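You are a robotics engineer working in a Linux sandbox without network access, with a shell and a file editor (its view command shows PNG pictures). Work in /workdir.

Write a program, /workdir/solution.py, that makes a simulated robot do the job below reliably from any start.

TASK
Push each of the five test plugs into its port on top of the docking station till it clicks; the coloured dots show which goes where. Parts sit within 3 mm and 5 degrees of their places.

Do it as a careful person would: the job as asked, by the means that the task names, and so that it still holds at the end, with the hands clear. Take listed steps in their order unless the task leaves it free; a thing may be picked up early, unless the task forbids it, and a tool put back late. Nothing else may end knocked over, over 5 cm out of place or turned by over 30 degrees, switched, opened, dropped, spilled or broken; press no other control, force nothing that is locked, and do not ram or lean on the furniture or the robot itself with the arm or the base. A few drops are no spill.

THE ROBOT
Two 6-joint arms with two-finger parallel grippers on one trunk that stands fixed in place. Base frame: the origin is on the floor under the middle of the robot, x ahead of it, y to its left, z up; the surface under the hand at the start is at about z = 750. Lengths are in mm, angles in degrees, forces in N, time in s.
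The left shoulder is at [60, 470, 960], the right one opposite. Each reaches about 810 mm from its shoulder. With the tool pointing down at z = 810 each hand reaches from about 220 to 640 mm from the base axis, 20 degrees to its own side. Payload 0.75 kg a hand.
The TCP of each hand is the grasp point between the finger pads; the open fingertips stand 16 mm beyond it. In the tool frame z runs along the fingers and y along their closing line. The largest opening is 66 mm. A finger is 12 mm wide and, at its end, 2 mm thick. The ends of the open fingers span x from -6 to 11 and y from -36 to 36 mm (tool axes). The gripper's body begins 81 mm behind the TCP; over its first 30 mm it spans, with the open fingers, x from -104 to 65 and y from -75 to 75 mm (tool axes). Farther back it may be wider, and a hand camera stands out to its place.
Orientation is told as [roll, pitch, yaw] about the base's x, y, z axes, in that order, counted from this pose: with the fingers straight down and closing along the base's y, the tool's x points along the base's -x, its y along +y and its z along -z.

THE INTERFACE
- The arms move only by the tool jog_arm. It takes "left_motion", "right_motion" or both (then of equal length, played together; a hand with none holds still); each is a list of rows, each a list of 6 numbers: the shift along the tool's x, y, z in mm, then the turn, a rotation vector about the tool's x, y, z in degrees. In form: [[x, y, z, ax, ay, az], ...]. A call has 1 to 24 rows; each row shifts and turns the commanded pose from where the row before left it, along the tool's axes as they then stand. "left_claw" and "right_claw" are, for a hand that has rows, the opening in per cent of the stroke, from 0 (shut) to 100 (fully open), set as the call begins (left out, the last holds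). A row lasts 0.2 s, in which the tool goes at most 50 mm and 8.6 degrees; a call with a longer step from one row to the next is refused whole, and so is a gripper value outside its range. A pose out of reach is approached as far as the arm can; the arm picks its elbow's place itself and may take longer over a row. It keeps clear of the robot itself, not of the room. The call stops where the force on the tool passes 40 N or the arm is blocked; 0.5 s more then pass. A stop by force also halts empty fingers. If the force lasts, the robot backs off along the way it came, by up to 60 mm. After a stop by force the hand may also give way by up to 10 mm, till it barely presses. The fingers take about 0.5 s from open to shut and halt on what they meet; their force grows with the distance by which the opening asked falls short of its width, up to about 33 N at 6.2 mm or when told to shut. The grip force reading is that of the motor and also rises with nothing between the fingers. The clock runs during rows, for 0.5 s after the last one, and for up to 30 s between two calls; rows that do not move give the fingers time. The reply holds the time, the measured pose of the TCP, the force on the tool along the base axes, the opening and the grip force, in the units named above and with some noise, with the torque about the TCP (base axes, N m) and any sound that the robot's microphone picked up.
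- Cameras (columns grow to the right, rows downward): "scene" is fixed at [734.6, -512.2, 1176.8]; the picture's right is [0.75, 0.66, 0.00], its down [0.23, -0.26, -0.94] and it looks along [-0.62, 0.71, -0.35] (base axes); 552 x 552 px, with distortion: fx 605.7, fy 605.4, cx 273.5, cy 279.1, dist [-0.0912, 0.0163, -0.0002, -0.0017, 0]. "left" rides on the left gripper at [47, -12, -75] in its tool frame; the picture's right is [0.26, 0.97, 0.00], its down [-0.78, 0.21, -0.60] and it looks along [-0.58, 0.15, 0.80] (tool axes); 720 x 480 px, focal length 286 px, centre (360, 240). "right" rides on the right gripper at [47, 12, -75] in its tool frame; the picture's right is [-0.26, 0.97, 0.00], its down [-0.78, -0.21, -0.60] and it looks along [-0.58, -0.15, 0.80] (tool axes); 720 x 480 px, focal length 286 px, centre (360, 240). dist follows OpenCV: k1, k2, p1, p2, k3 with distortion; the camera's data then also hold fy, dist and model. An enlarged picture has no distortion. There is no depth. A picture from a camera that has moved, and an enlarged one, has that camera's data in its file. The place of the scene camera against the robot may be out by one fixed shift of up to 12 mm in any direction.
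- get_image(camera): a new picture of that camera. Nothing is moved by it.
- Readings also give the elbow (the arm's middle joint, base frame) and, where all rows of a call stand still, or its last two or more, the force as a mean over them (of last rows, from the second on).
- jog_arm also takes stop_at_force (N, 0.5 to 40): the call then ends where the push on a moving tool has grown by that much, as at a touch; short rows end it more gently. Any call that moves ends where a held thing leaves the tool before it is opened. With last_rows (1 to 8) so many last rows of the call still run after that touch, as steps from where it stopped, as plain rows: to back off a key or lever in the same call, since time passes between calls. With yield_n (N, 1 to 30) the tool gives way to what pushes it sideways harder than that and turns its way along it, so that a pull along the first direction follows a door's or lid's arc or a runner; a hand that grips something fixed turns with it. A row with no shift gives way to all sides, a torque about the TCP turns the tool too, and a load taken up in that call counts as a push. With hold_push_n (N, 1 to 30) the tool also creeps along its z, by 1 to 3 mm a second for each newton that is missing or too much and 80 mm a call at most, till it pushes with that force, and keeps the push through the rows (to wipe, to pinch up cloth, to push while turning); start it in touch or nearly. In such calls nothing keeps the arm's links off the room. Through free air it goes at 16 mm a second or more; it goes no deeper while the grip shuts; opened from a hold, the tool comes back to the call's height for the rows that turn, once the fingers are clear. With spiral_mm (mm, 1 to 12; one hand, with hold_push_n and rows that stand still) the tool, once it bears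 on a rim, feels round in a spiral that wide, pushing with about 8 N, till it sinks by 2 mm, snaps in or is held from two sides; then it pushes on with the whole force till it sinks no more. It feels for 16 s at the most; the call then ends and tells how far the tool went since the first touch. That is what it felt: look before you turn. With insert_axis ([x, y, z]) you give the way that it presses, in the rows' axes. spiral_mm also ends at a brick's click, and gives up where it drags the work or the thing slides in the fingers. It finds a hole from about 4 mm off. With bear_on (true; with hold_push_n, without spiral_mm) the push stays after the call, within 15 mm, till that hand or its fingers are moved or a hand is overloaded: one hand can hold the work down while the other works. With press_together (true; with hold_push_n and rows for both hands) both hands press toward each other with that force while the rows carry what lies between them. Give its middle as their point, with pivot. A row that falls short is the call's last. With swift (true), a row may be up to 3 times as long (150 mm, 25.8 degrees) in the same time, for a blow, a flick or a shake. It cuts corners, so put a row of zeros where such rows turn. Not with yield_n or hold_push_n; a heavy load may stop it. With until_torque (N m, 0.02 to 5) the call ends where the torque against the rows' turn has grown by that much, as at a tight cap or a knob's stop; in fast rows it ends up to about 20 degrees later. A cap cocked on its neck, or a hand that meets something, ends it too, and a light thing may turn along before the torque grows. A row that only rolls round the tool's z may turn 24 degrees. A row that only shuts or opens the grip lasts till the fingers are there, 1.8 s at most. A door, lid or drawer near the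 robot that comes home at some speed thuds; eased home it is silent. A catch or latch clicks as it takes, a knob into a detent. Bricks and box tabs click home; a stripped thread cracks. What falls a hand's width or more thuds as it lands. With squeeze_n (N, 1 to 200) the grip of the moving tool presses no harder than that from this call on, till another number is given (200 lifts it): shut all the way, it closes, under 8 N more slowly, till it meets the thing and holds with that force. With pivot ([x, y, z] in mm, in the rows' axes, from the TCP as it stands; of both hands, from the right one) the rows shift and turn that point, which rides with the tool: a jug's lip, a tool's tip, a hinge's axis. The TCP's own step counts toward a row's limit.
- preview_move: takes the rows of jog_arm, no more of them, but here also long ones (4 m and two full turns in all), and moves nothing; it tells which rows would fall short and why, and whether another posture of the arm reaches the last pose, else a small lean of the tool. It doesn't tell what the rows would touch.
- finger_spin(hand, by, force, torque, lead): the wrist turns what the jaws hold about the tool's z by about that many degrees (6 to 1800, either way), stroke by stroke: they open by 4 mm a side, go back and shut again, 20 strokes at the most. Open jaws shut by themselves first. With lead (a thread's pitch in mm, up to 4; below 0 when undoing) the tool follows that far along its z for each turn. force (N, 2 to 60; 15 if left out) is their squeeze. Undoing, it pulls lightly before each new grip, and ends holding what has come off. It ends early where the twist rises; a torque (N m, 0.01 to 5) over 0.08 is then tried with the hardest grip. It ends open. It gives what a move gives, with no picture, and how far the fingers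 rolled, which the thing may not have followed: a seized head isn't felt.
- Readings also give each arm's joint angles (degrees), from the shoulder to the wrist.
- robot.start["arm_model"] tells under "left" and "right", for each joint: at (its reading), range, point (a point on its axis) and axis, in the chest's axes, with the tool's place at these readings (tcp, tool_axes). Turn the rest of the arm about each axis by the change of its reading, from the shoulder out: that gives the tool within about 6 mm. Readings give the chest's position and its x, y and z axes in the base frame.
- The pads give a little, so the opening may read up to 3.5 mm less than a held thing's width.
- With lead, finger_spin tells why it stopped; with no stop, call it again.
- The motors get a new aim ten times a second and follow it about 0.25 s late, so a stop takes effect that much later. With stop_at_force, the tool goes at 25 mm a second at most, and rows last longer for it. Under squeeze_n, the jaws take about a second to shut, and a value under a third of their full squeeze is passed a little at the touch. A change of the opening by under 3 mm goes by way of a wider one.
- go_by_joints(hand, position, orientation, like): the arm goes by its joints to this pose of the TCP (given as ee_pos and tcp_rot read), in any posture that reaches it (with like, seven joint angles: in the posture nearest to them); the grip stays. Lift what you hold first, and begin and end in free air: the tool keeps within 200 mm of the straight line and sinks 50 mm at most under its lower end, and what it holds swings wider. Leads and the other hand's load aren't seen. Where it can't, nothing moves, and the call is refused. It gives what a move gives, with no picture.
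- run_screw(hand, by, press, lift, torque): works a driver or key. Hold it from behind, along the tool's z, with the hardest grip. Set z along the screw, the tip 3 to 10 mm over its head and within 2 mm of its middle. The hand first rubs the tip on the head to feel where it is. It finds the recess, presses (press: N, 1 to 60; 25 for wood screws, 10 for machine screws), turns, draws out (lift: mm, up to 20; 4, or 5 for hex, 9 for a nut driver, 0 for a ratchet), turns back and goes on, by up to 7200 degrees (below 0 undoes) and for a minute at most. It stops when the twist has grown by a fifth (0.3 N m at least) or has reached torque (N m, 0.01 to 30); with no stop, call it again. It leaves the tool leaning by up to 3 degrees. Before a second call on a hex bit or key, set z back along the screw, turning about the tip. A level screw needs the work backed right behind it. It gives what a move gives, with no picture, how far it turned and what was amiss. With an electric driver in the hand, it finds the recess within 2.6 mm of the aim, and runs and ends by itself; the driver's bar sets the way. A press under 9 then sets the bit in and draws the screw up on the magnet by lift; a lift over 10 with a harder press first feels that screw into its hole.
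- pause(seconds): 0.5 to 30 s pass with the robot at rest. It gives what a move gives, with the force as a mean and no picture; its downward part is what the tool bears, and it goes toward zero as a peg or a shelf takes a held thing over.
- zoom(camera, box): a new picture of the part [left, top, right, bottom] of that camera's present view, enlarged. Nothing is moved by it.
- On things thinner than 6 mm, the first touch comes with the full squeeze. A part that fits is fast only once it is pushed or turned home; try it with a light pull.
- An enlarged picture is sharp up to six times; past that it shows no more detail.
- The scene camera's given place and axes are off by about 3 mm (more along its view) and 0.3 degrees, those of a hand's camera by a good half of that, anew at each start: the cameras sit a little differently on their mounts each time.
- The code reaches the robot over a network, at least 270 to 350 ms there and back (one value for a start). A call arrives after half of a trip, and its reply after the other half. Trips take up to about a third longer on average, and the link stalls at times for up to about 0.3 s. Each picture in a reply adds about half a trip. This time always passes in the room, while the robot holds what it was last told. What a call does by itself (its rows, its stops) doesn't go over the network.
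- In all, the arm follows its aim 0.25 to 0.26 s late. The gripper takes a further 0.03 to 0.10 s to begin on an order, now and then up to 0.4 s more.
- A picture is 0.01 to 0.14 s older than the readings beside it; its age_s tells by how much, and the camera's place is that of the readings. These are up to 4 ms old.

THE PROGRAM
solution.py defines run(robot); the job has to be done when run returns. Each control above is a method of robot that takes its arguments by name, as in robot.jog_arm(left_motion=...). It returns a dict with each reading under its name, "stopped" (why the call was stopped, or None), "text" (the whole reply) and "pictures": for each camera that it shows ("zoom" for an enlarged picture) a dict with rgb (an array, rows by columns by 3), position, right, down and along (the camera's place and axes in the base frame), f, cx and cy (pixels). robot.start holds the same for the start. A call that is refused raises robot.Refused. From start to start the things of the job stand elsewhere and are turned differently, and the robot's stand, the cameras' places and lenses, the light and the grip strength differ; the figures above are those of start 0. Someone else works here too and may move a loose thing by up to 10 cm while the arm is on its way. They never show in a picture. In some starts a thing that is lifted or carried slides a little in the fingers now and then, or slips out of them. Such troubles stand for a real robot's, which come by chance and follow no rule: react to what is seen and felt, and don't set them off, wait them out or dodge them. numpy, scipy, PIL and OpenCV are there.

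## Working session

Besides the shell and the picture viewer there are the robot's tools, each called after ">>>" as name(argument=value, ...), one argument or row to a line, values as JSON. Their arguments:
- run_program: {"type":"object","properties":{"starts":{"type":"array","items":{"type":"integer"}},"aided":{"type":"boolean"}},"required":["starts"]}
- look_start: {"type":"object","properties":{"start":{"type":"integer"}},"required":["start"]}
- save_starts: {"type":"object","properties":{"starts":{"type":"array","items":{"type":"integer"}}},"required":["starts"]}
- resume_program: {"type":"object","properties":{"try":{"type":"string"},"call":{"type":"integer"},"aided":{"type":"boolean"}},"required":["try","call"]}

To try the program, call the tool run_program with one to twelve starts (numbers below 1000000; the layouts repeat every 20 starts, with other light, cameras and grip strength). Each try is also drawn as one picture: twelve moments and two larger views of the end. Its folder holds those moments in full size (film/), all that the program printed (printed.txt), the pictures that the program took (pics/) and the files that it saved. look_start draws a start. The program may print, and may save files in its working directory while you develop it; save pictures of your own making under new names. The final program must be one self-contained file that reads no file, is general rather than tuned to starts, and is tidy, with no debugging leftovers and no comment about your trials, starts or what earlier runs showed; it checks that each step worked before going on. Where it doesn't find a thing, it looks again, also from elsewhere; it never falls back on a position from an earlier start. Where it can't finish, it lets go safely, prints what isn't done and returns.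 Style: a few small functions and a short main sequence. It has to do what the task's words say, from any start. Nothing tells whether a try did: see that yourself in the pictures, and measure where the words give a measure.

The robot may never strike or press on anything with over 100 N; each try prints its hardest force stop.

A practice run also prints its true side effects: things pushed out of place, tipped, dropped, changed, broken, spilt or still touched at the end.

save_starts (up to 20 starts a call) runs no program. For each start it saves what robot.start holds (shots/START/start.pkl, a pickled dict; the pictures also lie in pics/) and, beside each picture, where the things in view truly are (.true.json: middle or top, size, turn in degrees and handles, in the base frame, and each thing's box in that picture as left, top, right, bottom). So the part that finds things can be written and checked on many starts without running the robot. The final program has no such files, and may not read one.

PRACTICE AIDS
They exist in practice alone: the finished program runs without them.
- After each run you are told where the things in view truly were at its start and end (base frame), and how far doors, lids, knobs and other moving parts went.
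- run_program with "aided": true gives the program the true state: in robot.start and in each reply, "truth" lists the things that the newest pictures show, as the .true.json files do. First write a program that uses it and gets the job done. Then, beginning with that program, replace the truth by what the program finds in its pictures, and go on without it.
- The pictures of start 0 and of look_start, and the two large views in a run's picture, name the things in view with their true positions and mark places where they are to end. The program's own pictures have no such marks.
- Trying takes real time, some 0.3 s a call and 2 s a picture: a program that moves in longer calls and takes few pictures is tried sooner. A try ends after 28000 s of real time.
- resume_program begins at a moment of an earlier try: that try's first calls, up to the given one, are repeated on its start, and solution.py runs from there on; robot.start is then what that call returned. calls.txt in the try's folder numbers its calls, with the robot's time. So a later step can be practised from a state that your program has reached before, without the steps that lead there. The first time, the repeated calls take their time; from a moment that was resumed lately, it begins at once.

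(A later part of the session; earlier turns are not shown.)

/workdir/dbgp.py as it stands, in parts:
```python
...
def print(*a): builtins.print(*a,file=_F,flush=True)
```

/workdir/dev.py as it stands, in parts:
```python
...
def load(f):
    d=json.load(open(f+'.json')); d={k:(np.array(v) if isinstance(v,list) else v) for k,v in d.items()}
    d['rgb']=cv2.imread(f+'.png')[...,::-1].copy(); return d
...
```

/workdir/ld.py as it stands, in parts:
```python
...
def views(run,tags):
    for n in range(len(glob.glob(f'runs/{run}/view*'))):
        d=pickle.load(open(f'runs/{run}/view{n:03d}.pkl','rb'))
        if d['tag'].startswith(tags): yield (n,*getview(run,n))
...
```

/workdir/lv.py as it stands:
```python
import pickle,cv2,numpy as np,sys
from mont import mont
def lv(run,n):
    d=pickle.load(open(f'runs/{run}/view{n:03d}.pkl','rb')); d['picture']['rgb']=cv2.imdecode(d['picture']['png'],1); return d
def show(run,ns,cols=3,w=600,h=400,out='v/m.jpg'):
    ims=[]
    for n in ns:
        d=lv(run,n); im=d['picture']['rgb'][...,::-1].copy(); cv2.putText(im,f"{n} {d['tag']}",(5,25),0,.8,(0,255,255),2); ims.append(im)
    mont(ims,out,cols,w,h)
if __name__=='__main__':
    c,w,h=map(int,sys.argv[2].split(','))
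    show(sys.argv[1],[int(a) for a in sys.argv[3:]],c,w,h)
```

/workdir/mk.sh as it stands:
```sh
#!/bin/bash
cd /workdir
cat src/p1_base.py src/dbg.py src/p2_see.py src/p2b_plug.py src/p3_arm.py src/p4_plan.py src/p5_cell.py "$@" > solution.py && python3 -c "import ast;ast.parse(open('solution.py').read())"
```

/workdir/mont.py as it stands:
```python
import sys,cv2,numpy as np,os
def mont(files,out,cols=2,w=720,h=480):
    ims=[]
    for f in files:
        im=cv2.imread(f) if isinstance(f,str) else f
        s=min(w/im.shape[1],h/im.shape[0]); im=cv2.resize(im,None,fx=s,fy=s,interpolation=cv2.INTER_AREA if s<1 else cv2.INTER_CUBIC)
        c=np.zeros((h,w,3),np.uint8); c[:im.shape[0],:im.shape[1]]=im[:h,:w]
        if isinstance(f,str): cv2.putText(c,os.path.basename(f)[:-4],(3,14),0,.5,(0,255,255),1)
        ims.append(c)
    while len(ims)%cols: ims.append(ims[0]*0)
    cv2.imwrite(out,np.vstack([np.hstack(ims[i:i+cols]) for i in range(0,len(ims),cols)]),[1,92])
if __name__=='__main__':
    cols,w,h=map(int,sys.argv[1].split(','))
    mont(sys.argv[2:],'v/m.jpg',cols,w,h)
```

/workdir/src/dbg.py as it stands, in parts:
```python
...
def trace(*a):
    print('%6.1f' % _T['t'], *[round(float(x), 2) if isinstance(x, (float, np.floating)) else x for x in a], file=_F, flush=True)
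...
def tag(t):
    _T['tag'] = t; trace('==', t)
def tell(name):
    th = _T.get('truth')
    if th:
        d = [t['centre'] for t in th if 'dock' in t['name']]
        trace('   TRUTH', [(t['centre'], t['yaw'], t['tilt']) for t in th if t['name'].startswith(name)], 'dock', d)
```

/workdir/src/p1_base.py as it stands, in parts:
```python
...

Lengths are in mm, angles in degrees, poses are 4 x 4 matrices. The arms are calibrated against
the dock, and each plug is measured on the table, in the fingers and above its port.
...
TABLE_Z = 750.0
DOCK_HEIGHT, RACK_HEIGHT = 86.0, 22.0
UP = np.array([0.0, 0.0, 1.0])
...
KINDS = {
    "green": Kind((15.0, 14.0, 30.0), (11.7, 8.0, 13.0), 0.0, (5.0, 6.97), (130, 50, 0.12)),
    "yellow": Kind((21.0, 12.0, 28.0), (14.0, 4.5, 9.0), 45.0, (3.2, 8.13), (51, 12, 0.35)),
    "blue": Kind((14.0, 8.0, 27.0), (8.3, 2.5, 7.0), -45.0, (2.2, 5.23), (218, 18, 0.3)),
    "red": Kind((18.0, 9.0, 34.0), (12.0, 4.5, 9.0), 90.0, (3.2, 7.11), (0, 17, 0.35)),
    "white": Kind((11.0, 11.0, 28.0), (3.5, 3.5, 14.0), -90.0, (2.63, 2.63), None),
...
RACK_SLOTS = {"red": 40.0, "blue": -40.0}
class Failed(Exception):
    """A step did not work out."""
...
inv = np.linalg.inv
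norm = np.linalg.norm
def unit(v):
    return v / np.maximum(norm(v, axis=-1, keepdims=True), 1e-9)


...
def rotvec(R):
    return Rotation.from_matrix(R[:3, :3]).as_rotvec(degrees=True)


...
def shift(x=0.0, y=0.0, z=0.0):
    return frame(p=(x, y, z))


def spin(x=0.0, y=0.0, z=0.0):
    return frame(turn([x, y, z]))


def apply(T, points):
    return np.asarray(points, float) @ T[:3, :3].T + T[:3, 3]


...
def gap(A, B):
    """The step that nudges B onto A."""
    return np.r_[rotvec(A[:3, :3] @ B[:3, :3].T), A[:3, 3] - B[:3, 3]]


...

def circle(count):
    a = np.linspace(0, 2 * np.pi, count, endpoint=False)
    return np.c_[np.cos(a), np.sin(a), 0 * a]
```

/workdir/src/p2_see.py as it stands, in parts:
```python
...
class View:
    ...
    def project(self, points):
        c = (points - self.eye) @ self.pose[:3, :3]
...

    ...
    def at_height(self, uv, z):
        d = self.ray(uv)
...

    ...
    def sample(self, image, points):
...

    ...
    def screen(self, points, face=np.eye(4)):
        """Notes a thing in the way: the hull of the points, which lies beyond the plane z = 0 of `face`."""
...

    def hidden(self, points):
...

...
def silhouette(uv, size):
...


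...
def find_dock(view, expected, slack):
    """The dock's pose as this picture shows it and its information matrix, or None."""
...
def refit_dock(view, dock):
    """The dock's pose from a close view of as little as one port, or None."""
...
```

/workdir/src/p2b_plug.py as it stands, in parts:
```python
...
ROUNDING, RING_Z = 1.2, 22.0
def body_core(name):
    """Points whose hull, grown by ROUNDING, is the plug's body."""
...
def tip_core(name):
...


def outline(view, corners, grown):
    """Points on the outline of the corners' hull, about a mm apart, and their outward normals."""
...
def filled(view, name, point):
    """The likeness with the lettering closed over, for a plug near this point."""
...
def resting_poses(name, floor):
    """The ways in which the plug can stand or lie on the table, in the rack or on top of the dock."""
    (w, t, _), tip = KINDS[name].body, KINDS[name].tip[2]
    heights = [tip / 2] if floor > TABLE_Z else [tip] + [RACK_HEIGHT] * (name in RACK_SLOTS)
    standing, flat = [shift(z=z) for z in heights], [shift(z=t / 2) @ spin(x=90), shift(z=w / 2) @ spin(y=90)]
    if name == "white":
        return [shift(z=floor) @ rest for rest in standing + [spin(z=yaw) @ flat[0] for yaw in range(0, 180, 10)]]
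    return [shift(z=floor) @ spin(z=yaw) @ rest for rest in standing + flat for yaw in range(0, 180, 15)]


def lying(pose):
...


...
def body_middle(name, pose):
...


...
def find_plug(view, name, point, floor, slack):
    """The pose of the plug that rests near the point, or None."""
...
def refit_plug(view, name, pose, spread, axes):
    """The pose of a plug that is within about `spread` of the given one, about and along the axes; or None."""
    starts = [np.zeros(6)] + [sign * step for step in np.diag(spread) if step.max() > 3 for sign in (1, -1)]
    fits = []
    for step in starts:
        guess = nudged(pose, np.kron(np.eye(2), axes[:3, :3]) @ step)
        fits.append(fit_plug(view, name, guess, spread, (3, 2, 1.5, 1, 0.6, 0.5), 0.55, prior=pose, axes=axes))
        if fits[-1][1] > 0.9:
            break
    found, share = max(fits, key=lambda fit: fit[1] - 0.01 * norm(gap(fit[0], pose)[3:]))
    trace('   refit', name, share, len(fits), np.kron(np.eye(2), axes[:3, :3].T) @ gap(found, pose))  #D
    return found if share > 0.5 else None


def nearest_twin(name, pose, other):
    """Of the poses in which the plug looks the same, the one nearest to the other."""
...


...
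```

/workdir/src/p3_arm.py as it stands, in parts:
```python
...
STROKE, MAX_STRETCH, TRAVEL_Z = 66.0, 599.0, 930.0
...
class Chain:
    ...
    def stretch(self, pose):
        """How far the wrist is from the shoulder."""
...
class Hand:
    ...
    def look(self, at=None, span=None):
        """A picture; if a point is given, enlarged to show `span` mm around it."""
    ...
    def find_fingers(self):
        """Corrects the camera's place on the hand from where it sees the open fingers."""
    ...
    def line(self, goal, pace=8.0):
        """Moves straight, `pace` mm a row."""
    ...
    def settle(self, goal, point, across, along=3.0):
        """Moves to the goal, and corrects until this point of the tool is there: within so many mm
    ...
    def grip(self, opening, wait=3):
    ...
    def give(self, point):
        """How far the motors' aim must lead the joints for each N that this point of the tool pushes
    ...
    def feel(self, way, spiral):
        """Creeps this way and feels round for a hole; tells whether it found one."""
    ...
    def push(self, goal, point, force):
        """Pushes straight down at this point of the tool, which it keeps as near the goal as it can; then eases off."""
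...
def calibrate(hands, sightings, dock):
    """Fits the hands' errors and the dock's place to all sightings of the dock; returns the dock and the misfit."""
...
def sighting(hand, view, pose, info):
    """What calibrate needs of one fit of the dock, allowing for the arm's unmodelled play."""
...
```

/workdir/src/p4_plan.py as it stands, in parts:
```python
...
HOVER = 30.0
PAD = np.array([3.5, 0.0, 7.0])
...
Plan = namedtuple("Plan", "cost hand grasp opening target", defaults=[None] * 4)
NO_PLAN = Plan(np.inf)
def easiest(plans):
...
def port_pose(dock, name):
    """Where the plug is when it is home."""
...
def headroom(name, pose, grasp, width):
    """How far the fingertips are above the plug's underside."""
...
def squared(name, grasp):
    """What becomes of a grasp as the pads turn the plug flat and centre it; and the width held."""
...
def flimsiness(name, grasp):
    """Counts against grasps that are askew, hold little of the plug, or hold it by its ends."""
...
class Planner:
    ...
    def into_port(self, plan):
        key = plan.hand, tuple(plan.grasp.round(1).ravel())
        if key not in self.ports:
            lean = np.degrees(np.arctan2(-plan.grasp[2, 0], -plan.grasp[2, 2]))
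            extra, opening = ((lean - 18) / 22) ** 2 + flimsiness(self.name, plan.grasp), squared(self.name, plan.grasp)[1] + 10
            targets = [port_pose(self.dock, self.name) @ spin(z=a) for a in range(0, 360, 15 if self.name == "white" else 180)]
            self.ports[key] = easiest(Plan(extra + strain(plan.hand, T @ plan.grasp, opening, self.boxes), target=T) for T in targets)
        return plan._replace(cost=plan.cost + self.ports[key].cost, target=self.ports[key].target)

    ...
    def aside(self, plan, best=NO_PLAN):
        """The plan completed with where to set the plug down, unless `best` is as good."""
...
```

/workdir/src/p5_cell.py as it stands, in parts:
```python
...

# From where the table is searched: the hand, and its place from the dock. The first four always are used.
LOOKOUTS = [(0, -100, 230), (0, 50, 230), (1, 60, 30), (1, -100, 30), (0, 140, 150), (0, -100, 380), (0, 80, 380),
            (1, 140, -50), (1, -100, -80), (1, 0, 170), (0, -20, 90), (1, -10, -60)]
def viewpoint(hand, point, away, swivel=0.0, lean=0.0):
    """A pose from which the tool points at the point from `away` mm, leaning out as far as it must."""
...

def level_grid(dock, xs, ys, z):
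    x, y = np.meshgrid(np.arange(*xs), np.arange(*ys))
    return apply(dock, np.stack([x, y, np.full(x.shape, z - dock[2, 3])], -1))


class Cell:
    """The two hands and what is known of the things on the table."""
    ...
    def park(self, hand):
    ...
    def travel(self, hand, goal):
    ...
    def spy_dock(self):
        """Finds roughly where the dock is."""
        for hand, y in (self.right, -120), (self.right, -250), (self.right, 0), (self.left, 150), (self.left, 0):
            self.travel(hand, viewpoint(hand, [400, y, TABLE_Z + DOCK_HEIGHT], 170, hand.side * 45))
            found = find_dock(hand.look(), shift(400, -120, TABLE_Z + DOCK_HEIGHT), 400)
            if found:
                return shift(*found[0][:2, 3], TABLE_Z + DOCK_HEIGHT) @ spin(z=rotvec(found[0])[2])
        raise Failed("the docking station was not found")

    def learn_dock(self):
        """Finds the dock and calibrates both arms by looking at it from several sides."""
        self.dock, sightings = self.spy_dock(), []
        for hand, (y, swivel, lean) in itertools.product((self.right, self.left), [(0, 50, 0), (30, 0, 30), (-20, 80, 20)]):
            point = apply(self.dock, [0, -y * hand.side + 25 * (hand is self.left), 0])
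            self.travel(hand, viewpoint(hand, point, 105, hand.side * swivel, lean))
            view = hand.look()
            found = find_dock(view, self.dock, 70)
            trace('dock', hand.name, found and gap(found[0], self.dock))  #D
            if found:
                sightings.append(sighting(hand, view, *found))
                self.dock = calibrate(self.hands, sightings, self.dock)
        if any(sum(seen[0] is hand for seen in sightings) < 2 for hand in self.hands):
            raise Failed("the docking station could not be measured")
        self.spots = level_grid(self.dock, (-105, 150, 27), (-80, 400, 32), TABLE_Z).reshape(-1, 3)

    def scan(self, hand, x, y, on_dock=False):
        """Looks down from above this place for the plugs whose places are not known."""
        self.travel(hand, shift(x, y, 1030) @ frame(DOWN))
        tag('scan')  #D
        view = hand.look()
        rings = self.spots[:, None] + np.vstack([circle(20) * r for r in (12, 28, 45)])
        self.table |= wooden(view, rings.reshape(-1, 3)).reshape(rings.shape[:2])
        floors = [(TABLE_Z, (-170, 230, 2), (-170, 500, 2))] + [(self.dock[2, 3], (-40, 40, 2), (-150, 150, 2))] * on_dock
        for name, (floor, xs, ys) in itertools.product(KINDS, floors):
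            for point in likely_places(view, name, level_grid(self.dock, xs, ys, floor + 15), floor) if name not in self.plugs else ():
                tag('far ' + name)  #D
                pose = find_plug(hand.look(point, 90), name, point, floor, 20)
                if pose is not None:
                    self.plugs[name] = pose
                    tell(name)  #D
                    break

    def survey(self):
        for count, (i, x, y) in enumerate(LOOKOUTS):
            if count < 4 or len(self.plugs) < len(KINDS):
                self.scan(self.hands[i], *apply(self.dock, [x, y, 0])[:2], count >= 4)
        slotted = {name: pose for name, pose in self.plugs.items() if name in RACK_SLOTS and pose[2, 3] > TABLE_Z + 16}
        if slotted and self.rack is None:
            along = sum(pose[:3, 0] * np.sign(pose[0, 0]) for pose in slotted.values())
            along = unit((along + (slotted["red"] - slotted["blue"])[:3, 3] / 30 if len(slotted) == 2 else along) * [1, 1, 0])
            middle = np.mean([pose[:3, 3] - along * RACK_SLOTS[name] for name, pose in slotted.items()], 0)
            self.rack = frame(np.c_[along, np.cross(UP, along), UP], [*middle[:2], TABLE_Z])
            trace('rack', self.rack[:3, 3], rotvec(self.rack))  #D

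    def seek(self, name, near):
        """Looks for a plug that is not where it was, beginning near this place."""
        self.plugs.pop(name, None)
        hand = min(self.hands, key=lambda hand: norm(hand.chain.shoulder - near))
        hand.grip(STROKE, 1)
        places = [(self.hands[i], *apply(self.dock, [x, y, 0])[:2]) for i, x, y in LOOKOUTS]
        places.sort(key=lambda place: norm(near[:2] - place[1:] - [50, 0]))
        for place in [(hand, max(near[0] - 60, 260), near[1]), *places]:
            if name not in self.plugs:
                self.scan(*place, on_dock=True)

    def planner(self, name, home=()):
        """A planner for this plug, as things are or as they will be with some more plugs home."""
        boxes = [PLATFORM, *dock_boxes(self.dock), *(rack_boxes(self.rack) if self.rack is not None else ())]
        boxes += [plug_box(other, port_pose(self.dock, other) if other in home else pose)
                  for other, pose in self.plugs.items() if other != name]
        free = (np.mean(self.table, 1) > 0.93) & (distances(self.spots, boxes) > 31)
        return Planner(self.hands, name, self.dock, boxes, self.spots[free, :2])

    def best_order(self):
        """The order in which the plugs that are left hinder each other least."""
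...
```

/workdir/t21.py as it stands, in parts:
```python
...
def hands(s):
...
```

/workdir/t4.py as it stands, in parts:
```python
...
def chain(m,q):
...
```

```bash
cd /workdir && python3 - <<'EOF'
s=open('src/p2b_plug.py').read()
s=s.replace('''    heights = [tip / 2] if floor > TABLE_Z else [tip] + [RACK_HEIGHT] * (name in RACK_SLOTS)
    standing, flat = [shift(z=z) for z in heights], [shift(z=t / 2) @ spin(x=90), shift(z=w / 2) @ spin(y=90)]
    if name == "white":
        return [shift(z=floor) @ rest for rest in standing + [spin(z=yaw) @ flat[0] for yaw in range(0, 180, 10)]]
    return [shift(z=floor) @ spin(z=yaw) @ rest for rest in standing + flat for yaw in range(0, 180, 15)]
''','''    standing = shift(z=tip / 2 if floor > TABLE_Z else RACK_HEIGHT if name in RACK_SLOTS else tip)
    flat, edgewise = shift(z=t / 2) @ spin(x=90), shift(z=w / 2) @ spin(y=90)
    if name == "white":
        rests = [spin(z=yaw) @ flat for yaw in range(0, 180, 10)] + [standing] * bool(floor > TABLE_Z)
    else:
        rests = [spin(z=yaw) @ rest for rest in (standing, flat, edgewise) for yaw in range(0, 180, 15)]
    return [shift(z=floor) @ rest for rest in rests]
''')
s=s.replace("    return found if share > 0.5 else None","    return found if share > (0.33 if name == \"white\" else 0.5) else None")
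s=s.replace('''    """The pose of a plug that is within about `spread` of the given one, about and along the axes; or None."""
    starts = [np.zeros(6)] + [sign * step for step in np.diag(spread) if step.max() > 3 for sign in (1, -1)]''','''    """The pose of a plug that is within about `spread` of the given one, about and along the axes; or None."""
    starts = [np.zeros(6)] + [sign * step for step in np.diag(spread) if step.max() >= 3.5 for sign in (1, -1)]''')
open('src/p2b_plug.py','w').write(s)

s=open('src/p1_base.py').read()
s=s.replace('''def circle(count):''','''def either(first, second):
    return second if first is None else first


def circle(count):''')
open('src/p1_base.py','w').write(s)

s=open('src/p4_plan.py').read()
s=s.replace('''            extra, opening = ((lean - 18) / 22) ** 2 + flimsiness(self.name, plan.grasp), squared(self.name, plan.grasp)[1] + 10
''','''            extra = ((lean - 18) / 22) ** 2 + flimsiness(self.name, plan.grasp) if -25 < lean < 68 else np.inf
            opening = squared(self.name, plan.grasp)[1] + 10
''')
open('src/p4_plan.py','w').write(s)

s=open('src/p5_cell.py').read()
s=s.replace("# From where the table is searched: the hand, and its place from the dock. The first four always are used.","# From where the table is searched: the hand, and its place from the dock.")
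s=s.replace('''def level_grid(''','''def on_table(dock):
    """The dock's pose, made level and put at its known height."""
    return shift(*dock[:2, 3], TABLE_Z + DOCK_HEIGHT) @ spin(z=rotvec(dock)[2])


def level_grid(''')
s=s.replace("return shift(*found[0][:2, 3], TABLE_Z + DOCK_HEIGHT) @ spin(z=rotvec(found[0])[2])","return on_table(found[0])")
a=s.index('    def learn_dock'); b=s.index('    def scan(')
s=s[:a]+'''    def learn_dock(self):
        """Finds the dock and calibrates both arms by looking at it from several sides; tells whether
        the views agree."""
        self.dock, sightings, misfit = self.spy_dock(), [], 0.0
        for hand, (y, swivel, lean) in itertools.product((self.right, self.left), [(0, 50, 0), (30, 0, 30), (-20, 80, 20)]):
            point = apply(self.dock, [0, -y * hand.side + 25 * (hand is self.left), 0])
            self.travel(hand, viewpoint(hand, point, 105, hand.side * swivel, lean))
            tag('dock')  #D
            view = hand.look()
            found = find_dock(view, self.dock, 70)
            trace('dock', hand.name, found and gap(found[0], self.dock))  #D
            if found:
                sightings.append(sighting(hand, view, *found))
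                self.dock, misfit = calibrate(self.hands, sightings, self.dock)
        self.spots = level_grid(self.dock, (-105, 150, 27), (-80, 400, 32), TABLE_Z).reshape(-1, 3)
        return len(sightings) >= 5 and misfit < 40

    def note(self, name, pose):
        """Records where the plug is and, if it stands in the rack, where that is."""
        self.plugs[name] = pose
        slotted = [n for n in RACK_SLOTS if n in self.plugs and not lying(self.plugs[n]) and self.plugs[n][2, 3] < TABLE_Z + 40]
        if name in slotted:
            along = pose[:3, 0] * np.sign(pose[0, 0])
            if len(slotted) == 2:
                pair = (self.plugs["red"] - self.plugs["blue"])[:3, 3] / (RACK_SLOTS["red"] - RACK_SLOTS["blue"])
                along = pair if norm(pair - along) < 0.25 else along
            self.rack = shift(*pose[:3, 3]) @ spin(z=np.degrees(np.arctan2(along[1], along[0]))) @ shift(-RACK_SLOTS[name], 0, -RACK_HEIGHT)
            trace('rack', self.rack[:3, 3], rotvec(self.rack))  #D

'''+s[b:]
s=s.replace("                    self.plugs[name] = pose\n","                    self.note(name, pose)\n")
a=s.index('    def survey'); b=s.index('    def seek(')
s=s[:a]+'''    def survey(self, least):
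        """Looks over the table from at least so many places, and until all plugs are found."""
        for count, (i, x, y) in enumerate(LOOKOUTS):
            if count < least or len(self.plugs) < len(KINDS):
                self.scan(self.hands[i], *apply(self.dock, [x, y, 0])[:2], count >= least)

'''+s[b:]
s=s.replace("port_pose(self.dock, other) if other in home else pose)","port_pose(self.dock, other) if other in {*home, *self.seated} else pose)")
open('src/p5_cell.py','w').write(s)
EOF
cat > src/p6_job.py <<'EOF'


# ---------------------------------------------------------------- the job

def sight_plug(cell, name, plan):
    """Brings the open fingers over the plug and measures it from there."""
    hand, known = plan.hand, cell.plugs[name]
    hand.grip(plan.opening, 1)
    cell.travel(hand, shift(z=HOVER) @ known @ plan.grasp)
    middle = body_middle(name, known)
    tag('near ' + name)  #D
    pose = find_plug(hand.look(middle, 80), name, middle, TABLE_Z if middle[2] < cell.dock[2, 3] else cell.dock[2, 3], 15)
    tell(name)  #D
    if pose is None:
        cell.seek(name, middle)
        raise Failed("it was not where it had been")
    cell.note(name, nearest_twin(name, pose, known))
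    change = gap(cell.plugs[name], known)
    trace('   change', change)  #D
    if norm(change[:3]) > 10 or norm(change[3:]) > 12:
        raise Failed("it lies otherwise than it seemed")
    return cell.plugs[name]


def take(cell, name, plan):
    """Picks the plug up."""
    hand, pose = plan.hand, sight_plug(cell, name, plan)
    hand.settle(shift(z=22) @ pose @ plan.grasp, PAD, 2)
    hand.line(shift(z=7) @ pose @ plan.grasp, pace=5)
    tag('between ' + name)  #D
    pose = either(refit_plug(hand.look(body_middle(name, pose), 70), name, pose, (1, 1, 4, 3, 3, 1.5), np.eye(4)), pose)
    width = squared(name, plan.grasp)[1]
    touching = headroom(name, pose, plan.grasp, width) < 2.5
    hand.settle(shift(z=-2 * touching) @ pose @ plan.grasp, PAD, 2, 2 + 4 * touching)
    grasp = inv(pose) @ hand.pose
    trace('   grasp off', inv(plan.grasp)[:3, :3] @ gap(grasp, plan.grasp)[3:], 'headroom', headroom(name, pose, grasp, width))  #D
    hand.grip(width + 5)
    hand.grip(0, 4)
    if abs(hand.width + 1.5 - width) > 2.7:
        hand.grip(plan.opening)
        hand.line(shift(z=HOVER) @ hand.pose, pace=5)
        raise Failed("the fingers did not close on it squarely")
    hand.held = inv(squared(name, grasp)[0])
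    hand.line(shift(z=HOVER) @ hand.pose, pace=5)
    tag('held ' + name)  #D
    measure_held(hand, name, hand.look(body_middle(name, hand.pose @ hand.held), 70))


def empty(hand, name):
    return hand.width < KINDS[name].body[1] - 4


def measure_held(hand, name, view):
    """Updates how the plug sits in the fingers, and notes that it hides what is behind it."""
    if empty(hand, name):
        raise Failed("it slipped out of the fingers")
    for spread in (1.5, 5, 1.5, 3.5, 0.6, 3.5), (2, 15, 2, 8, 0.6, 8):
        pose = refit_plug(view, name, hand.pose @ hand.held, spread, hand.pose)
        if pose is not None:
            hand.held = inv(hand.pose) @ pose
            break
    tell(name)  #D
    for core in body_core(name), tip_core(name):
        view.screen(apply(hand.pose @ hand.held, core * 1.15))


def check_grasp(name, plan):
    change = gap(*(squared(name, grasp)[0] for grasp in (inv(plan.hand.held), plan.grasp)))
    if norm(change[:3]) > 14 or norm(change[3:]) > 9:
        raise Failed("it has slid in the fingers")


def release(hand, name):
    """Lets go gently, with time for the plug to come to rest between the fingers, and draws the hand up."""
    width, hand.held = squared(name, inv(hand.held))[1], None
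    hand.grip(width + 4, 5)
    hand.grip(width + 11)
    hand.line(shift(z=HOVER) @ hand.pose, pace=6)


def set_down(cell, name, plan):
    """Puts the held plug on the table."""
    hand, target = plan.hand, plan.target
    cell.travel(hand, shift(z=HOVER) @ target @ inv(hand.held))
    tag('down ' + name)  #D
    measure_held(hand, name, hand.look(body_middle(name, hand.pose @ hand.held), 70))
    goal = target @ inv(hand.held)
    hand.line(shift(z=8) @ goal)
    hand.line(shift(z=-3 - min(headroom(name, target, inv(hand.held), hand.width), 0)) @ goal, pace=3)
    cell.plugs[name] = shift(*(hand.pose @ hand.held - target)[:2, 3]) @ target
    release(hand, name)
    tell(name)  #D


def sight_port(cell, name, hand):
    """Measures the held plug from above its port; returns the dock's pose as it shows there, or None."""
    tag('over ' + name)  #D
    view = hand.look((port_pose(cell.dock, name)[:3, 3] + body_middle(name, hand.pose @ hand.held)) / 2, 110)
    measure_held(hand, name, view)
    for other in cell.seated:
        view.screen(apply(port_pose(cell.dock, other), body_core(other) * 1.15))
    dock = refit_dock(view, cell.dock)
    cell.dock = on_table(either(dock, cell.dock))
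    return dock


def press_home(hand, name, mouth, spiral):
    """Sets the held plug's tip on the port's mouth, feels for it and pushes; tells whether it clicked."""
    length = KINDS[name].tip[2]
    tip, goal = apply(hand.held, [0, 0, -length]), shift(z=length) @ mouth @ inv(hand.held)
    way = unit(hand.give(tip)[1] * [0.5, 0.5, 1])
    hand.line(shift(*way / way[2] * 8) @ goal, pace=4)
    hand.clicked = False
    hand.settle(shift(*way / way[2] * 3.5) @ goal, tip, 1.0)
    tag('last ' + name); hand.look(apply(mouth, [0, 0, 14]), 70); tell(name)  #D
    sank = hand.feel(way, spiral)
    trace('   FELT', name, sank, hand.clicked, apply(hand.pose, tip) - mouth[:3, 3], gap(hand.pose, goal)[:3])  #D
    for force, lenience in (15, 0.5), (24, 0.0):
        miss = apply(hand.pose, tip) - mouth[:3, 3]
        if not hand.clicked and (sank or miss[2] < -3.5):
            hand.push(shift(*miss * [lenience, lenience, 1] - 3 * UP) @ goal, tip, force)
            trace('   PUSHED', name, force, hand.clicked, apply(hand.pose, tip) - mouth[:3, 3])  #D
    tag('pressed ' + name); hand.look(apply(mouth, [0, 0, 14]), 70); tell(name)  #D
    return hand.clicked


def insert(cell, name, plan):
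    """Pushes the held plug into its port; tells whether it clicked."""
    hand, seat = plan.hand, inv(cell.dock) @ plan.target

    def over(dock, height):
        return shift(z=KINDS[name].tip[2] + height) @ dock @ seat @ inv(hand.held)

    check_grasp(name, plan)
    cell.travel(hand, over(cell.dock, 36))
    dock = sight_port(cell, name, hand)
    if dock is None:
        before, dock = cell.dock, cell.spy_dock()
        cell.dock = dock
        if norm(gap(dock, before)) > 8:
            raise Failed("the docking station has moved")
        cell.travel(hand, over(dock, 36))
    for spiral in 4, 5, 7:
        check_grasp(name, plan)
        hand.settle(over(dock, 15), PAD, 5, 5)
        dock = either(sight_port(cell, name, hand), dock)
        if press_home(hand, name, dock @ seat, spiral):
            cell.seated.add(name)
            cell.plugs[name] = dock @ seat
            release(hand, name)
            return True
        hand.settle(over(dock, 15), PAD, 5, 5)
    return False


def next_move(cell, name, stuck):
    """What to do with the plug as it now lies or is held. One that is `stuck` is only set down."""
    for hand in cell.hands:
        if hand.held is not None:
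            hand.grip(0)
            if not empty(hand, name):
                planner, held = cell.planner(name), Plan(0, hand, inv(hand.held))
                plan = NO_PLAN if stuck else planner.into_port(held)
                back = held._replace(cost=1000, target=cell.plugs[name])
                return plan if plan.cost < 20 else easiest([plan, planner.aside(held), back])
            hand.held = None
            cell.seek(name, hand.pose[:3, 3])
    for again in False, True:
        if again and name in cell.plugs:
            cell.seek(name, cell.plugs[name][:3, 3])
        plan = cell.planner(name).plan(cell.plugs[name]) if name in cell.plugs else NO_PLAN
        if plan.cost < np.inf:
            return plan
    return NO_PLAN


def plug_in(cell, name):
    """Gets one plug home, by way of the table if it has to be taken anew."""
    stuck = False
    for tries_left in range(9, -3, -1):
        try:
            plan = next_move(cell, name, stuck or tries_left <= 0)
            if plan.hand is None or (plan.hand.held is None and tries_left <= 0):
                return
            trace('PLAN', name, plan.hand.name, plan.cost, 'open', plan.opening, 'lean', np.degrees(np.arctan2(-plan.grasp[2, 0], -plan.grasp[2, 2])), plan.target[:3, 3], 'stretch', plan.hand.chain.stretch(plan.target @ plan.grasp))  #D
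            if plan.hand.held is None:
                stuck = False
                take(cell, name, plan)
            if plan.target[2, 3] < cell.dock[2, 3] - 10:
                set_down(cell, name, plan)
            elif insert(cell, name, plan):
                return
            else:
                stuck = True
        except Failed as trouble:
            print(f"The {name} plug: {trouble}.")
            trace('FAILED', name, trouble)  #D


def inspect(cell):
    """Looks whether the plugs that clicked are still home, and forgets those that are not."""
    hand, doubtful = cell.right, set(cell.seated)
    hand.grip(STROKE, 1)
    for swivel, lean in (-40, 25), (20, 10):
        if doubtful:
            cell.travel(hand, viewpoint(hand, apply(cell.dock, [15, 0, 25]), 100, swivel, lean))
            tag('inspect')  #D
            dock = (find_dock(hand.look(), cell.dock, 70) or [cell.dock])[0]
        for name in sorted(doubtful):
            home = port_pose(dock, name)
            pose = refit_plug(hand.look(body_middle(name, home), 80), name, home, (1, 1, 2, 1, 1, 3.5), np.eye(4))
            tell(name)  #D
            if pose is not None and pose[2, 3] - home[2, 3] < 6:
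                doubtful.remove(name)
    for name in doubtful:
        trace('NOT HOME', name)  #D
        cell.seated.remove(name)
        del cell.plugs[name]


def run(robot):
    cell = Cell(robot)
    _T['truth'] = robot.start.get('truth')  #D
    try:
        for hand in cell.hands:
            hand.find_fingers()
        if not any(cell.learn_dock() for _ in range(3)):
            raise Failed("the docking station could not be measured")
        for lookouts in 4, 0, 0:
            if len(cell.seated) < len(KINDS):
                cell.survey(lookouts)
                for name in cell.best_order():
                    plug_in(cell, name)
                inspect(cell)
        for hand in cell.hands:
            cell.park(hand)
    except (Failed, robot.Refused) as trouble:
        print(f"Stopped: {trouble}.")
    missing = [name for name in KINDS if name not in cell.seated]
    print("Not plugged in: " + ", ".join(missing) if missing else "All five plugs clicked home.")
EOF
./mk.sh src/p6_job.py
cat > sm.py <<'EOF'
"""compact summary of runs: sm.py run... ; -v for more"""
import sys,re,numpy as np
v='-v' in sys.argv
def nums(s): return [float(x) for x in re.findall(r'-?\d+\.?\d*(?:e-?\d+)?',s)]
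for run in [a for a in sys.argv[1:] if a!='-v']:
    print('#####',run, open(f'runs/{run}/printed.txt').read().strip().replace('\n',' | ')[-400:])
    L=open(f'runs/{run}/dbg.txt').read().splitlines(); tag=''; out=[]; view=0; cal=''; nm=0
    for l in L:
        t=l[:6].strip(); b=l[7:].strip()
        if b.startswith('=='): tag=b[3:]
        elif b.startswith('[view'): view=int(b.split()[1])
        elif b.startswith('calibrated'): cal=b[b.index('cost'):]
        elif b.startswith('fingers'): out.append('fing%s'%b.split()[2])
        elif b.startswith('dock') and 'None' in b: out.append('NODOCK v%d'%view)
        elif b.startswith('PLAN'):
            w=b.split(); out.append((cal+' ' if cal else '')+'\n%s %s %s c%.0f lean%.0f z%.0f str%.0f:'%(t,w[1].upper(),w[2][0],float(w[3]),float(w[7]),nums(b[b.index('['):])[2],float(w[-1]))); cal=''
        elif b.startswith('find'):
            w=b.split(); sc=float(w[2])
            if tag.startswith('near') or sc<0.8 or v: out.append('%s(v%d %.2f)'%(tag if tag.startswith('far') else 'near',view,sc))
        elif b.startswith('change'):
            n=nums(b); out.append('d%.0f°%.0fmm'%(np.linalg.norm(n[:3]),np.linalg.norm(n[3:])))
        elif b.startswith('refit'):
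            w=b.split(); n=nums(b[b.index('['):])
            out.append('%s%s%.2f'%(tag[:3],'_'+w[1][0] if tag=='inspect' else '',float(w[2]))+('(z%.0f)'%n[5] if tag=='inspect' else '(v%d %.0f°%.0fmm)'%(view,np.linalg.norm(n[:3]),np.linalg.norm(n[3:])) if float(w[2])<.55 or np.linalg.norm(n[:3])>5 or np.linalg.norm(n[3:])>3.5 else ''))
        elif b.startswith('port'):
            n=nums(b[b.rindex('['):]); out.append('port%s(%.0f)'%(b.split()[1],np.linalg.norm(n[3:5])))
        elif b.startswith('grasp off'): out.append('off'+str([round(x) for x in nums(b)[:3]]).replace(' ',''))
        elif b.startswith('TRUTH') and tag.startswith(('last','pressed')):
            n=nums(b)
            if len(n)>=8:
                py=dict(red=90,yellow=45,green=0,blue=-45,white=-90)[tag.split()[1]]
                out.append('%s<%d,%d,%d t%d>'%(tag[0].upper(),n[0]-n[-3],n[1]-n[-2]-py,n[2],n[4]))
        elif b.startswith('FELT'): w=b.split(); out.append('FELT %s%s %s'%(w[2][0],w[3][0],[round(x) for x in nums(b[b.index('['):])[:3]]))
        elif b.startswith('PUSHED'): w=b.split(); out.append('PUSH%s %s %s'%(w[2],w[3][0],[round(x) for x in nums(b[b.index('['):])[:3]]))
        elif b.startswith(('FAILED','NOT HOME')): out.append('**'+b[:110]+'**')
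        elif b.startswith('follow'):
            n=nums(b[b.index('['):])
            if np.linalg.norm(n[:3])>7: out.append('!err%s'%[round(x) for x in n[:3]])
        elif b.startswith('jog'):
            if 'out of reach' in b: out.append('!reach')
            m=re.search(r'heard: ([^|]*)',b)
            if m and 'snap' not in m.group(1): out.append('~'+m.group(1).strip()+'@'+t)
    print(' '.join(out))
EOF
```

```text
(no output)
```

>>> run_program(
  starts=[0,12],
  aided=true,
)

```text
start 0: the program ran to its end; ended at 486 s after 221 calls; force stops 0; side effects: none; picture: runs/013_start0/film.png
truly, at the start (base frame, mm): red usb test plug middle [421.0, 27.0, 784.0], turned 1.0 degrees; yellow video test plug middle [241.0, 34.0, 768.0], turned -62.0 degrees; green network test plug middle [481.0, 89.0, 771.0], turned 102.0 degrees; blue charging test plug middle [341.0, 27.0, 783.0], turned 1.0 degrees; white audio test plug middle [331.0, 192.0, 755.0], turned 160.0 degrees; docking station middle [360.0, -145.0, 797.0], turned -90.0 degrees; test plug rack middle [381.0, 27.0, 761.0], turned 1.0 degrees; kitchen scale tare button middle [584.0, -240.0, 769.0], slid to -0.0 (shut 0.0, open 2.0); microfibre cloth middle [613.0, 88.0, 753.0]; kitchen scale middle [670.0, -185.0, 759.0], turned -90.0 degrees; laptop bottom cover middle [610.0, 393.0, 752.0], turned -95.0 degrees
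truly, at the end (base frame, mm): red usb test plug middle [360.0, -67.0, 849.0], turned -91.0 degrees; yellow video test plug middle [360.0, -111.0, 846.0], turned -90.0 degrees; green network test plug middle [360.0, -155.0, 845.0], turned 89.0 degrees; blue charging test plug middle [359.0, -200.0, 847.0], turned 90.0 degrees; white audio test plug middle [359.0, -243.0, 844.0], turned 82.0 degrees; docking station middle [360.0, -155.0, 797.0], turned -90.0 degrees; laptop bottom cover middle [610.0, 393.0, 752.0], turned -95.0 degrees; kitchen scale tare button middle [584.0, -240.0, 769.0], slid to -0.0 (shut 0.0, open 2.0)
truly, parts that move: kitchen scale tare button slides from 0 (shut) to 2 (open) mm: -0 at the start, -0 to -0 on the way, -0 at the end; fume fan rotor turns from 0 (shut) to 360 (open) degrees: -0 at the start, -0 to -0 on the way, -0 at the end; fume fan switch slides from 0 (shut) to 12 (open) mm: 0 at the start, 0 to 0 on the way, 0 at the end
All five plugs clicked home.

start 12: the program ran to its end; ended at 624 s after 267 calls; force stops 0; side effects: none; picture: runs/013_start12/film.png
truly, at the start (base frame, mm): red usb test plug middle [479.0, 27.0, 784.0], turned 6.0 degrees; yellow video test plug middle [330.0, 55.0, 760.0], turned 3.0 degrees; green network test plug middle [476.0, 108.0, 771.0], turned 30.0 degrees; blue charging test plug middle [399.0, 19.0, 783.0], turned 6.0 degrees; white audio test plug middle [284.0, -129.0, 755.0], turned 116.0 degrees; docking station middle [410.0, -195.0, 797.0], turned -90.0 degrees; test plug rack middle [439.0, 23.0, 761.0], turned 6.0 degrees; kitchen scale tare button middle [634.0, -290.0, 769.0], slid to -0.0 (shut 0.0, open 2.0); kitchen scale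 middle [720.0, -235.0, 759.0], turned -90.0 degrees; microfibre cloth middle [663.0, 38.0, 753.0]
truly, at the end (base frame, mm): red usb test plug middle [409.0, -109.0, 849.0], turned 91.0 degrees; yellow video test plug middle [409.0, -152.0, 846.0], turned 89.0 degrees; green network test plug middle [410.0, -196.0, 845.0], turned 89.0 degrees; blue charging test plug middle [409.0, -241.0, 847.0], turned 89.0 degrees; white audio test plug middle [284.0, -129.0, 755.0], turned 116.0 degrees; docking station middle [410.0, -196.0, 797.0], turned -90.0 degrees; kitchen scale tare button middle [634.0, -290.0, 769.0], slid to -0.0 (shut 0.0, open 2.0); laptop bottom cover middle [660.0, 343.0, 752.0], turned -95.0 degrees
truly, parts that move: kitchen scale tare button slides from 0 (shut) to 2 (open) mm: -0 at the start, -0 to -0 on the way, -0 at the end; tools drawer slides from 0 (shut) to 380 (open) mm: 0 at the start, 0 to 0 on the way, 0 at the end; cables drawer slides from 0 (shut) to 380 (open) mm: 0 at the start, 0 to 0 on the way, 0 at the end; fume fan switch slides from 0 (shut) to 12 (open) mm: 0 at the start, 0 to 0 on the way, 0 at the end; fume fan rotor turns from 0 (shut) to 360 (open) degrees: -0 at the start, -0 to -0 on the way, -0 at the end
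Not plugged in: white
```

```bash
cd /workdir && python3 sm.py 013_start0 013_start12; grep -A8 "places white" runs/013_start12/dbg.txt | grep "places white\|find white" | cut -c1-220 | head -16
```

```text
##### 013_start0 All five plugs clicked home.
fing84 fing77 !err[1, 1, -7] cost 7.54 6 
90.3 GREEN l c2 lean45 z835 str558: near(v18 1.12) d2°5mm bet0.81 off[0,0,-1] hel0.73 ove0.77 port85(1) ove0.87 port69(1) L<-1,-1,858 t1> FELT TT [1, -2, -11] P<0,1,845 t4> 
165.3 YELLOW r c1 lean10 z836 str465: near(v25 0.91) d1°6mm bet0.79 off[0,-2,0] hel0.81 ove1.00 port46(2) ove1.00 port32(1) L<1,2,855 t0> FELT TT [1, -2, -6] P<0,-2,846 t2> 
226.4 BLUE r c1 lean20 z836 str380: near(v32 1.04) d1°7mm bet0.93 off[0,0,1] hel0.80(v34 10°2mm) ove0.92(v35 8°4mm) port65(3) ove0.98 port44(0) L<0,3,857 t2> FELT TT [1, -1, -6] P<0,0,847 t4> 
282.6 RED l c0 lean20 z836 str552: near(v39 1.07) d1°3mm bet0.86 off[0,1,1] hel0.66 ove0.93 port41(6) ove0.94 port43(0) L<0,-4,857 t0> FELT TT [-1, 1, -6] P<-1,-2,849 t2> !err[0, 1, 8] 
342.2 WHITE l c10 lean-90 z756 str413: near(v46 1.08) d1°5mm bet0.86 off[-1,1,2] hel0.54(v48 3°2mm) dow0.46(v49 1°1mm) 
400.4 WHITE r c5 lean50 z836 str273: near(v50 0.99) d1°5mm bet0.75 off[0,1,0] hel0.70 ove0.49(v53 1°2mm) port33(5) ove0.52(v54 0°0mm) port57(1) L<3,3,862 t1> FELT TT [-2, -7, -13] P<-1,1,844 t3> ins_b1.01(z3) ins_g0.91(z2) ins_r0.98(z2) ins_w0.73(z3) ins_y0.94(z2)
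##### 013_start12 Not plugged in: white
fing64 fing81 far white(v14 0.76) cost 11.6 6 
98.6 GREEN l c3 lean20 z763 str514: near(v18 1.06) d4°3mm bet0.65 off[-2,-1,-1] hel0.77 dow0.87 
166.1 GREEN r c0 lean20 z835 str506: near(v22 1.14) d0°5mm bet0.92 off[0,0,0] hel0.86 ove0.86 port172(3) ove0.86 port140(0) L<0,2,861 t1> FELT TF [2, -3, -9] PUSH15 T [2, -3, -12] P<1,0,844 t2> 
256.4 YELLOW l c9 lean90 z760 str519: near(v29 1.29) d1°3mm bet0.91 off[0,1,1] hel0.65 dow0.91 
319.4 YELLOW l c5 lean55 z836 str568: near(v33 1.41) d1°3mm bet0.99 off[0,1,0] hel0.99 ove0.97 port64(4) ove0.94 port78(0) L<0,-2,856 t1> FELT TT [2, -2, -8] P<0,-1,846 t2> !err[1, 0, 9] 
382.4 BLUE r c1 lean30 z836 str379: !err[0, -1, -7] near(v40 1.03) d1°7mm bet0.90 off[-1,0,-1] hel0.69 ove0.94 port63(5) ove0.96 port60(0) L<3,5,857 t5> FELT TT [-2, -4, -4] P<-2,-1,848 t6> 
452.5 RED r c4 lean30 z836 str447: near(v47 1.09) d0°8mm bet0.98 off[1,1,1] hel0.72 !err[-2, 0, -8] ove0.90 port44(5) ove0.97 port44(0) L<2,0,861 t4> FELT TF [-2, -2, -5] PUSH15 T [-2, -2, -8] P<-1,-3,849 t3> far white(v55 0.77) !err[0, -2, -7] ins_b0.99(z3) ins_g0.91(z2) ins_r0.97(z1) ins_y0.93(z2) far white(v62 0.76) ins_b1.01(z3) ins_g0.91(z2) ins_r0.97(z1) ins_y0.95(z2) far white(v69 0.76) !err[-1, 0, -7] ins_b1.00(z3) ins_g0.91(z2) ins_r0.98(z1) ins_y0.95(z2)
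  63.6    places white [(0.66, array([462.,   8., 756.])), (0.67, array([402.,   2., 756.])), (0.46, array([ 361., -265.,  756.])), (0.45, array([ 371., -116.,  756.])), (0.46, array([ 361., -244.,  756.])), (0.39, array
  63.6    find white 0.76 [418.91   3.37 749.67] [-0.99 -0.1  -0.  ] [0.76 0.67 0.6  0.44 0.38]
 532.2    places white [(0.46, array([ 369., -118.,  756.])), (0.66, array([464.,   7., 756.])), (0.66, array([403.,   2., 756.])), (0.58, array([417.,   3., 756.])), (0.42, array([ 362., -145.,  756.])), (0.39, array([ 
 532.2    find white 0.77 [418.66   3.27 749.48] [-0.99 -0.1  -0.  ] [0.77 0.63 0.51 0.37 0.36]
 566.8    places white [(0.47, array([ 371., -117.,  756.])), (0.63, array([464.,   7., 756.])), (0.67, array([403.,   2., 756.])), (0.57, array([425.,   4., 756.])), (0.39, array([ 362., -145.,  756.])), (0.29, array([6
 566.8    find white 0.76 [418.6    3.27 749.59] [-0.99 -0.1  -0.  ] [0.76 0.64 0.63 0.42 0.37]
 600.7    places white [(0.46, array([ 370., -117.,  756.])), (0.67, array([464.,   7., 756.])), (0.65, array([403.,   1., 756.])), (0.42, array([ 363., -145.,  756.])), (0.29, array([646., 189., 756.])), (0.3, array([61
 600.7    find white 0.76 [451.08   6.31 750.7 ] [ 1.    0.09 -0.  ] [0.76 0.56 0.38 0.24 0.24]
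```

```bash
cd /workdir && grep -B1 "view" runs/013_start12/dbg.txt | grep -A1 "scan" | grep view | head -5 | cut -c1-60; python3 lv.py 013_start12 2,720,480 14 15 16 17
```

```text
  63.6    [view 9 left f=285]
  79.7    [view 15 left f=285]
  94.1    [view 16 right f=285]
  98.6    [view 17 right f=285]
 532.2    [view 54 left f=285]
```

View /workdir/v/m.jpg

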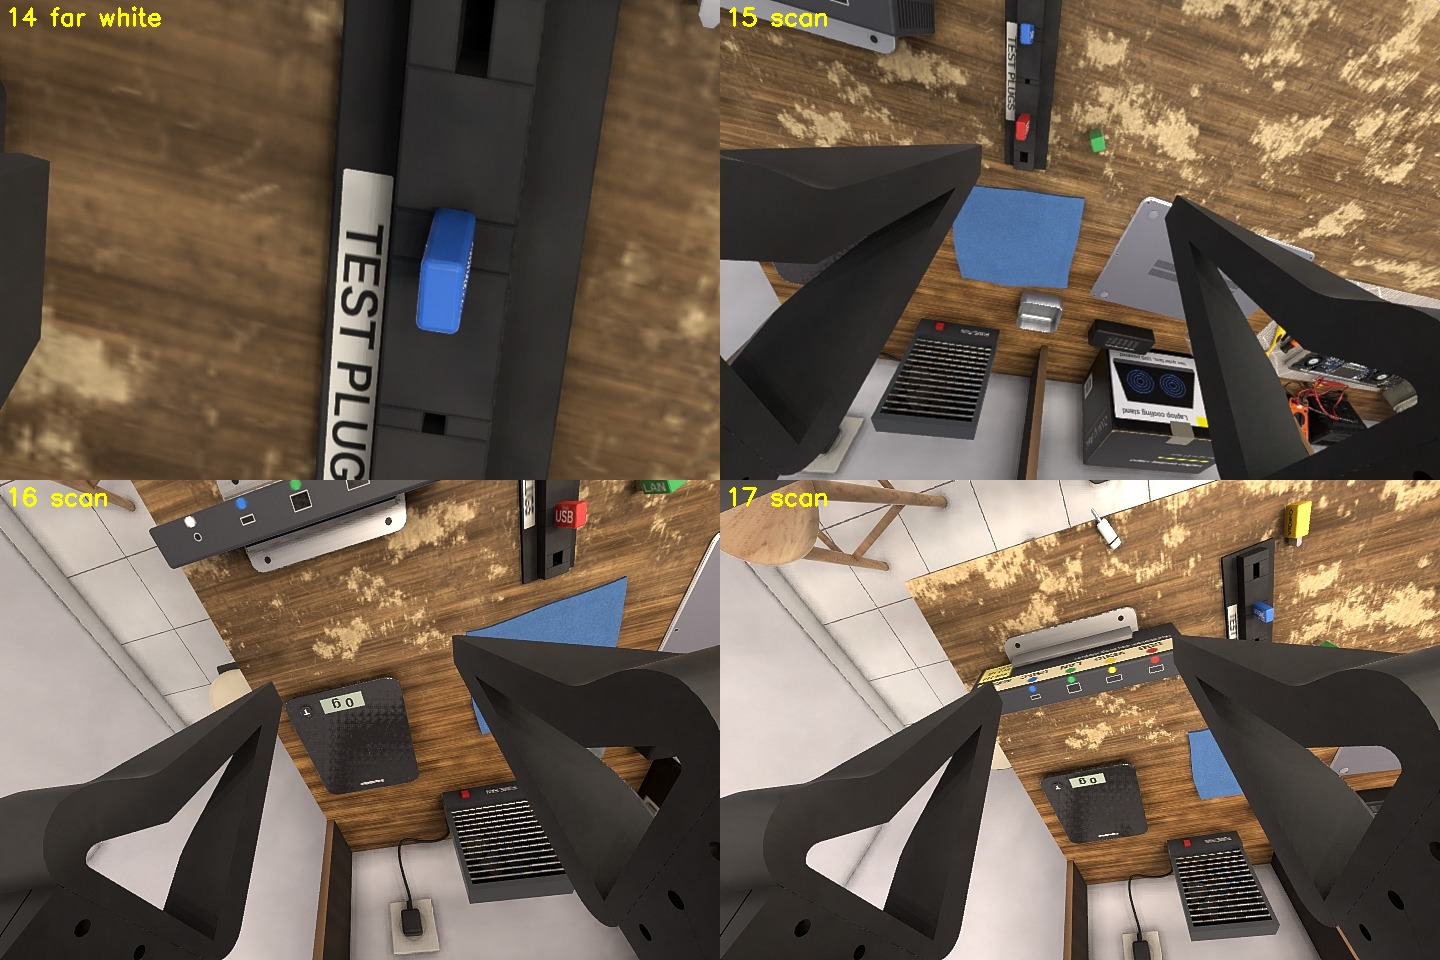

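```bash
cd /workdir && cat > t36.py <<'EOF'
exec(open('ld.py').read())
import sys
last={}
def trace(*a):
    if a[0].strip()=='find': last['s']=a[2]
def around(view,name,pose):
    pts,nrm=outline(view,apply(pose,body_core(name)),ROUNDING+3.5)
    tip=apply(pose,tip_core(name)); 
    uv=view.project(pts); 
    m=silhouette(view.project(outline(view,tip,1.5)[0]),view.rgb.shape[:2])
    ok=~view.hidden(pts)&(view.sample(m,pts)<.5)
    return view.sample(filled(view,name,pose[:3,3]),pts[ok]).mean()
for run in sys.argv[1:]:
    for n,d,v in views(run,('far white','near white','white')):
        p=v.at_height(np.array([360,240.]),756)
        pose=find_plug(v,'white',p,750,20)
        print(run,n,d['tag'],'%.2f'%last['s'],None if pose is None else (body_middle('white',pose).round(),round(around(v,'white',pose),2)))
EOF
python3 - <<'EOF'
import pickle,glob,collections
for run in ['007_start0','007_start12']:
    print(collections.Counter(pickle.load(open(f,'rb'))['tag'] for f in glob.glob(f'/workdir/runs/{run}/view*')))
EOF
python3 t36.py 007_start{0,3,7,12,15,18} 013_start0 013_start12 2>&1 | cut -c1-120
```

```text
Counter({'dock': 7, 'survey': 5, 'far green': 3, 'far blue': 2, 'fingers': 2, 'near green': 1, 'far white': 1, 'near yellow': 1, 'near white': 1})
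Counter({'dock': 7, 'survey': 5, 'far green': 3, 'far blue': 2, 'far red': 2, 'fingers': 2, 'near green': 1, 'near white': 1, 'near yellow': 1})
007_start0 12 far white 1.03 (array([330., 202., 755.]), np.float64(0.0))
007_start0 22 near white 0.97 (array([332., 199., 758.]), np.float64(0.0))
007_start3 23 near white 0.98 (array([262., -24., 755.]), np.float64(0.0))
007_start7 23 near white 1.03 (array([278., -34., 757.]), np.float64(0.0))
007_start12 23 near white 0.61 None
007_start15 14 far white 1.03 (array([473.,   4., 757.]), np.float64(0.0))
007_start15 16 far white 0.91 (array([474.,   6., 756.]), np.float64(0.06))
007_start15 18 far white 0.86 (array([476.,   9., 758.]), np.float64(0.0))
007_start18 14 far white 1.03 (array([414.,  21., 754.]), np.float64(0.05))
013_start0 14 far white 1.05 (array([330., 205., 754.]), np.float64(0.0))
013_start0 46 near white 1.08 (array([330., 204., 759.]), np.float64(0.0))
013_start0 50 near white 0.99 (array([282., 121., 761.]), np.float64(0.0))
013_start12 14 far white 0.76 (array([405.,   2., 750.]), np.float64(0.03))
013_start12 55 far white 0.77 (array([405.,   2., 749.]), np.float64(0.03))
013_start12 62 far white 0.74 (array([405.,   2., 749.]), np.float64(0.02))
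013_start12 69 far white 0.76 (array([465.,   8., 751.]), np.float64(0.1))
```

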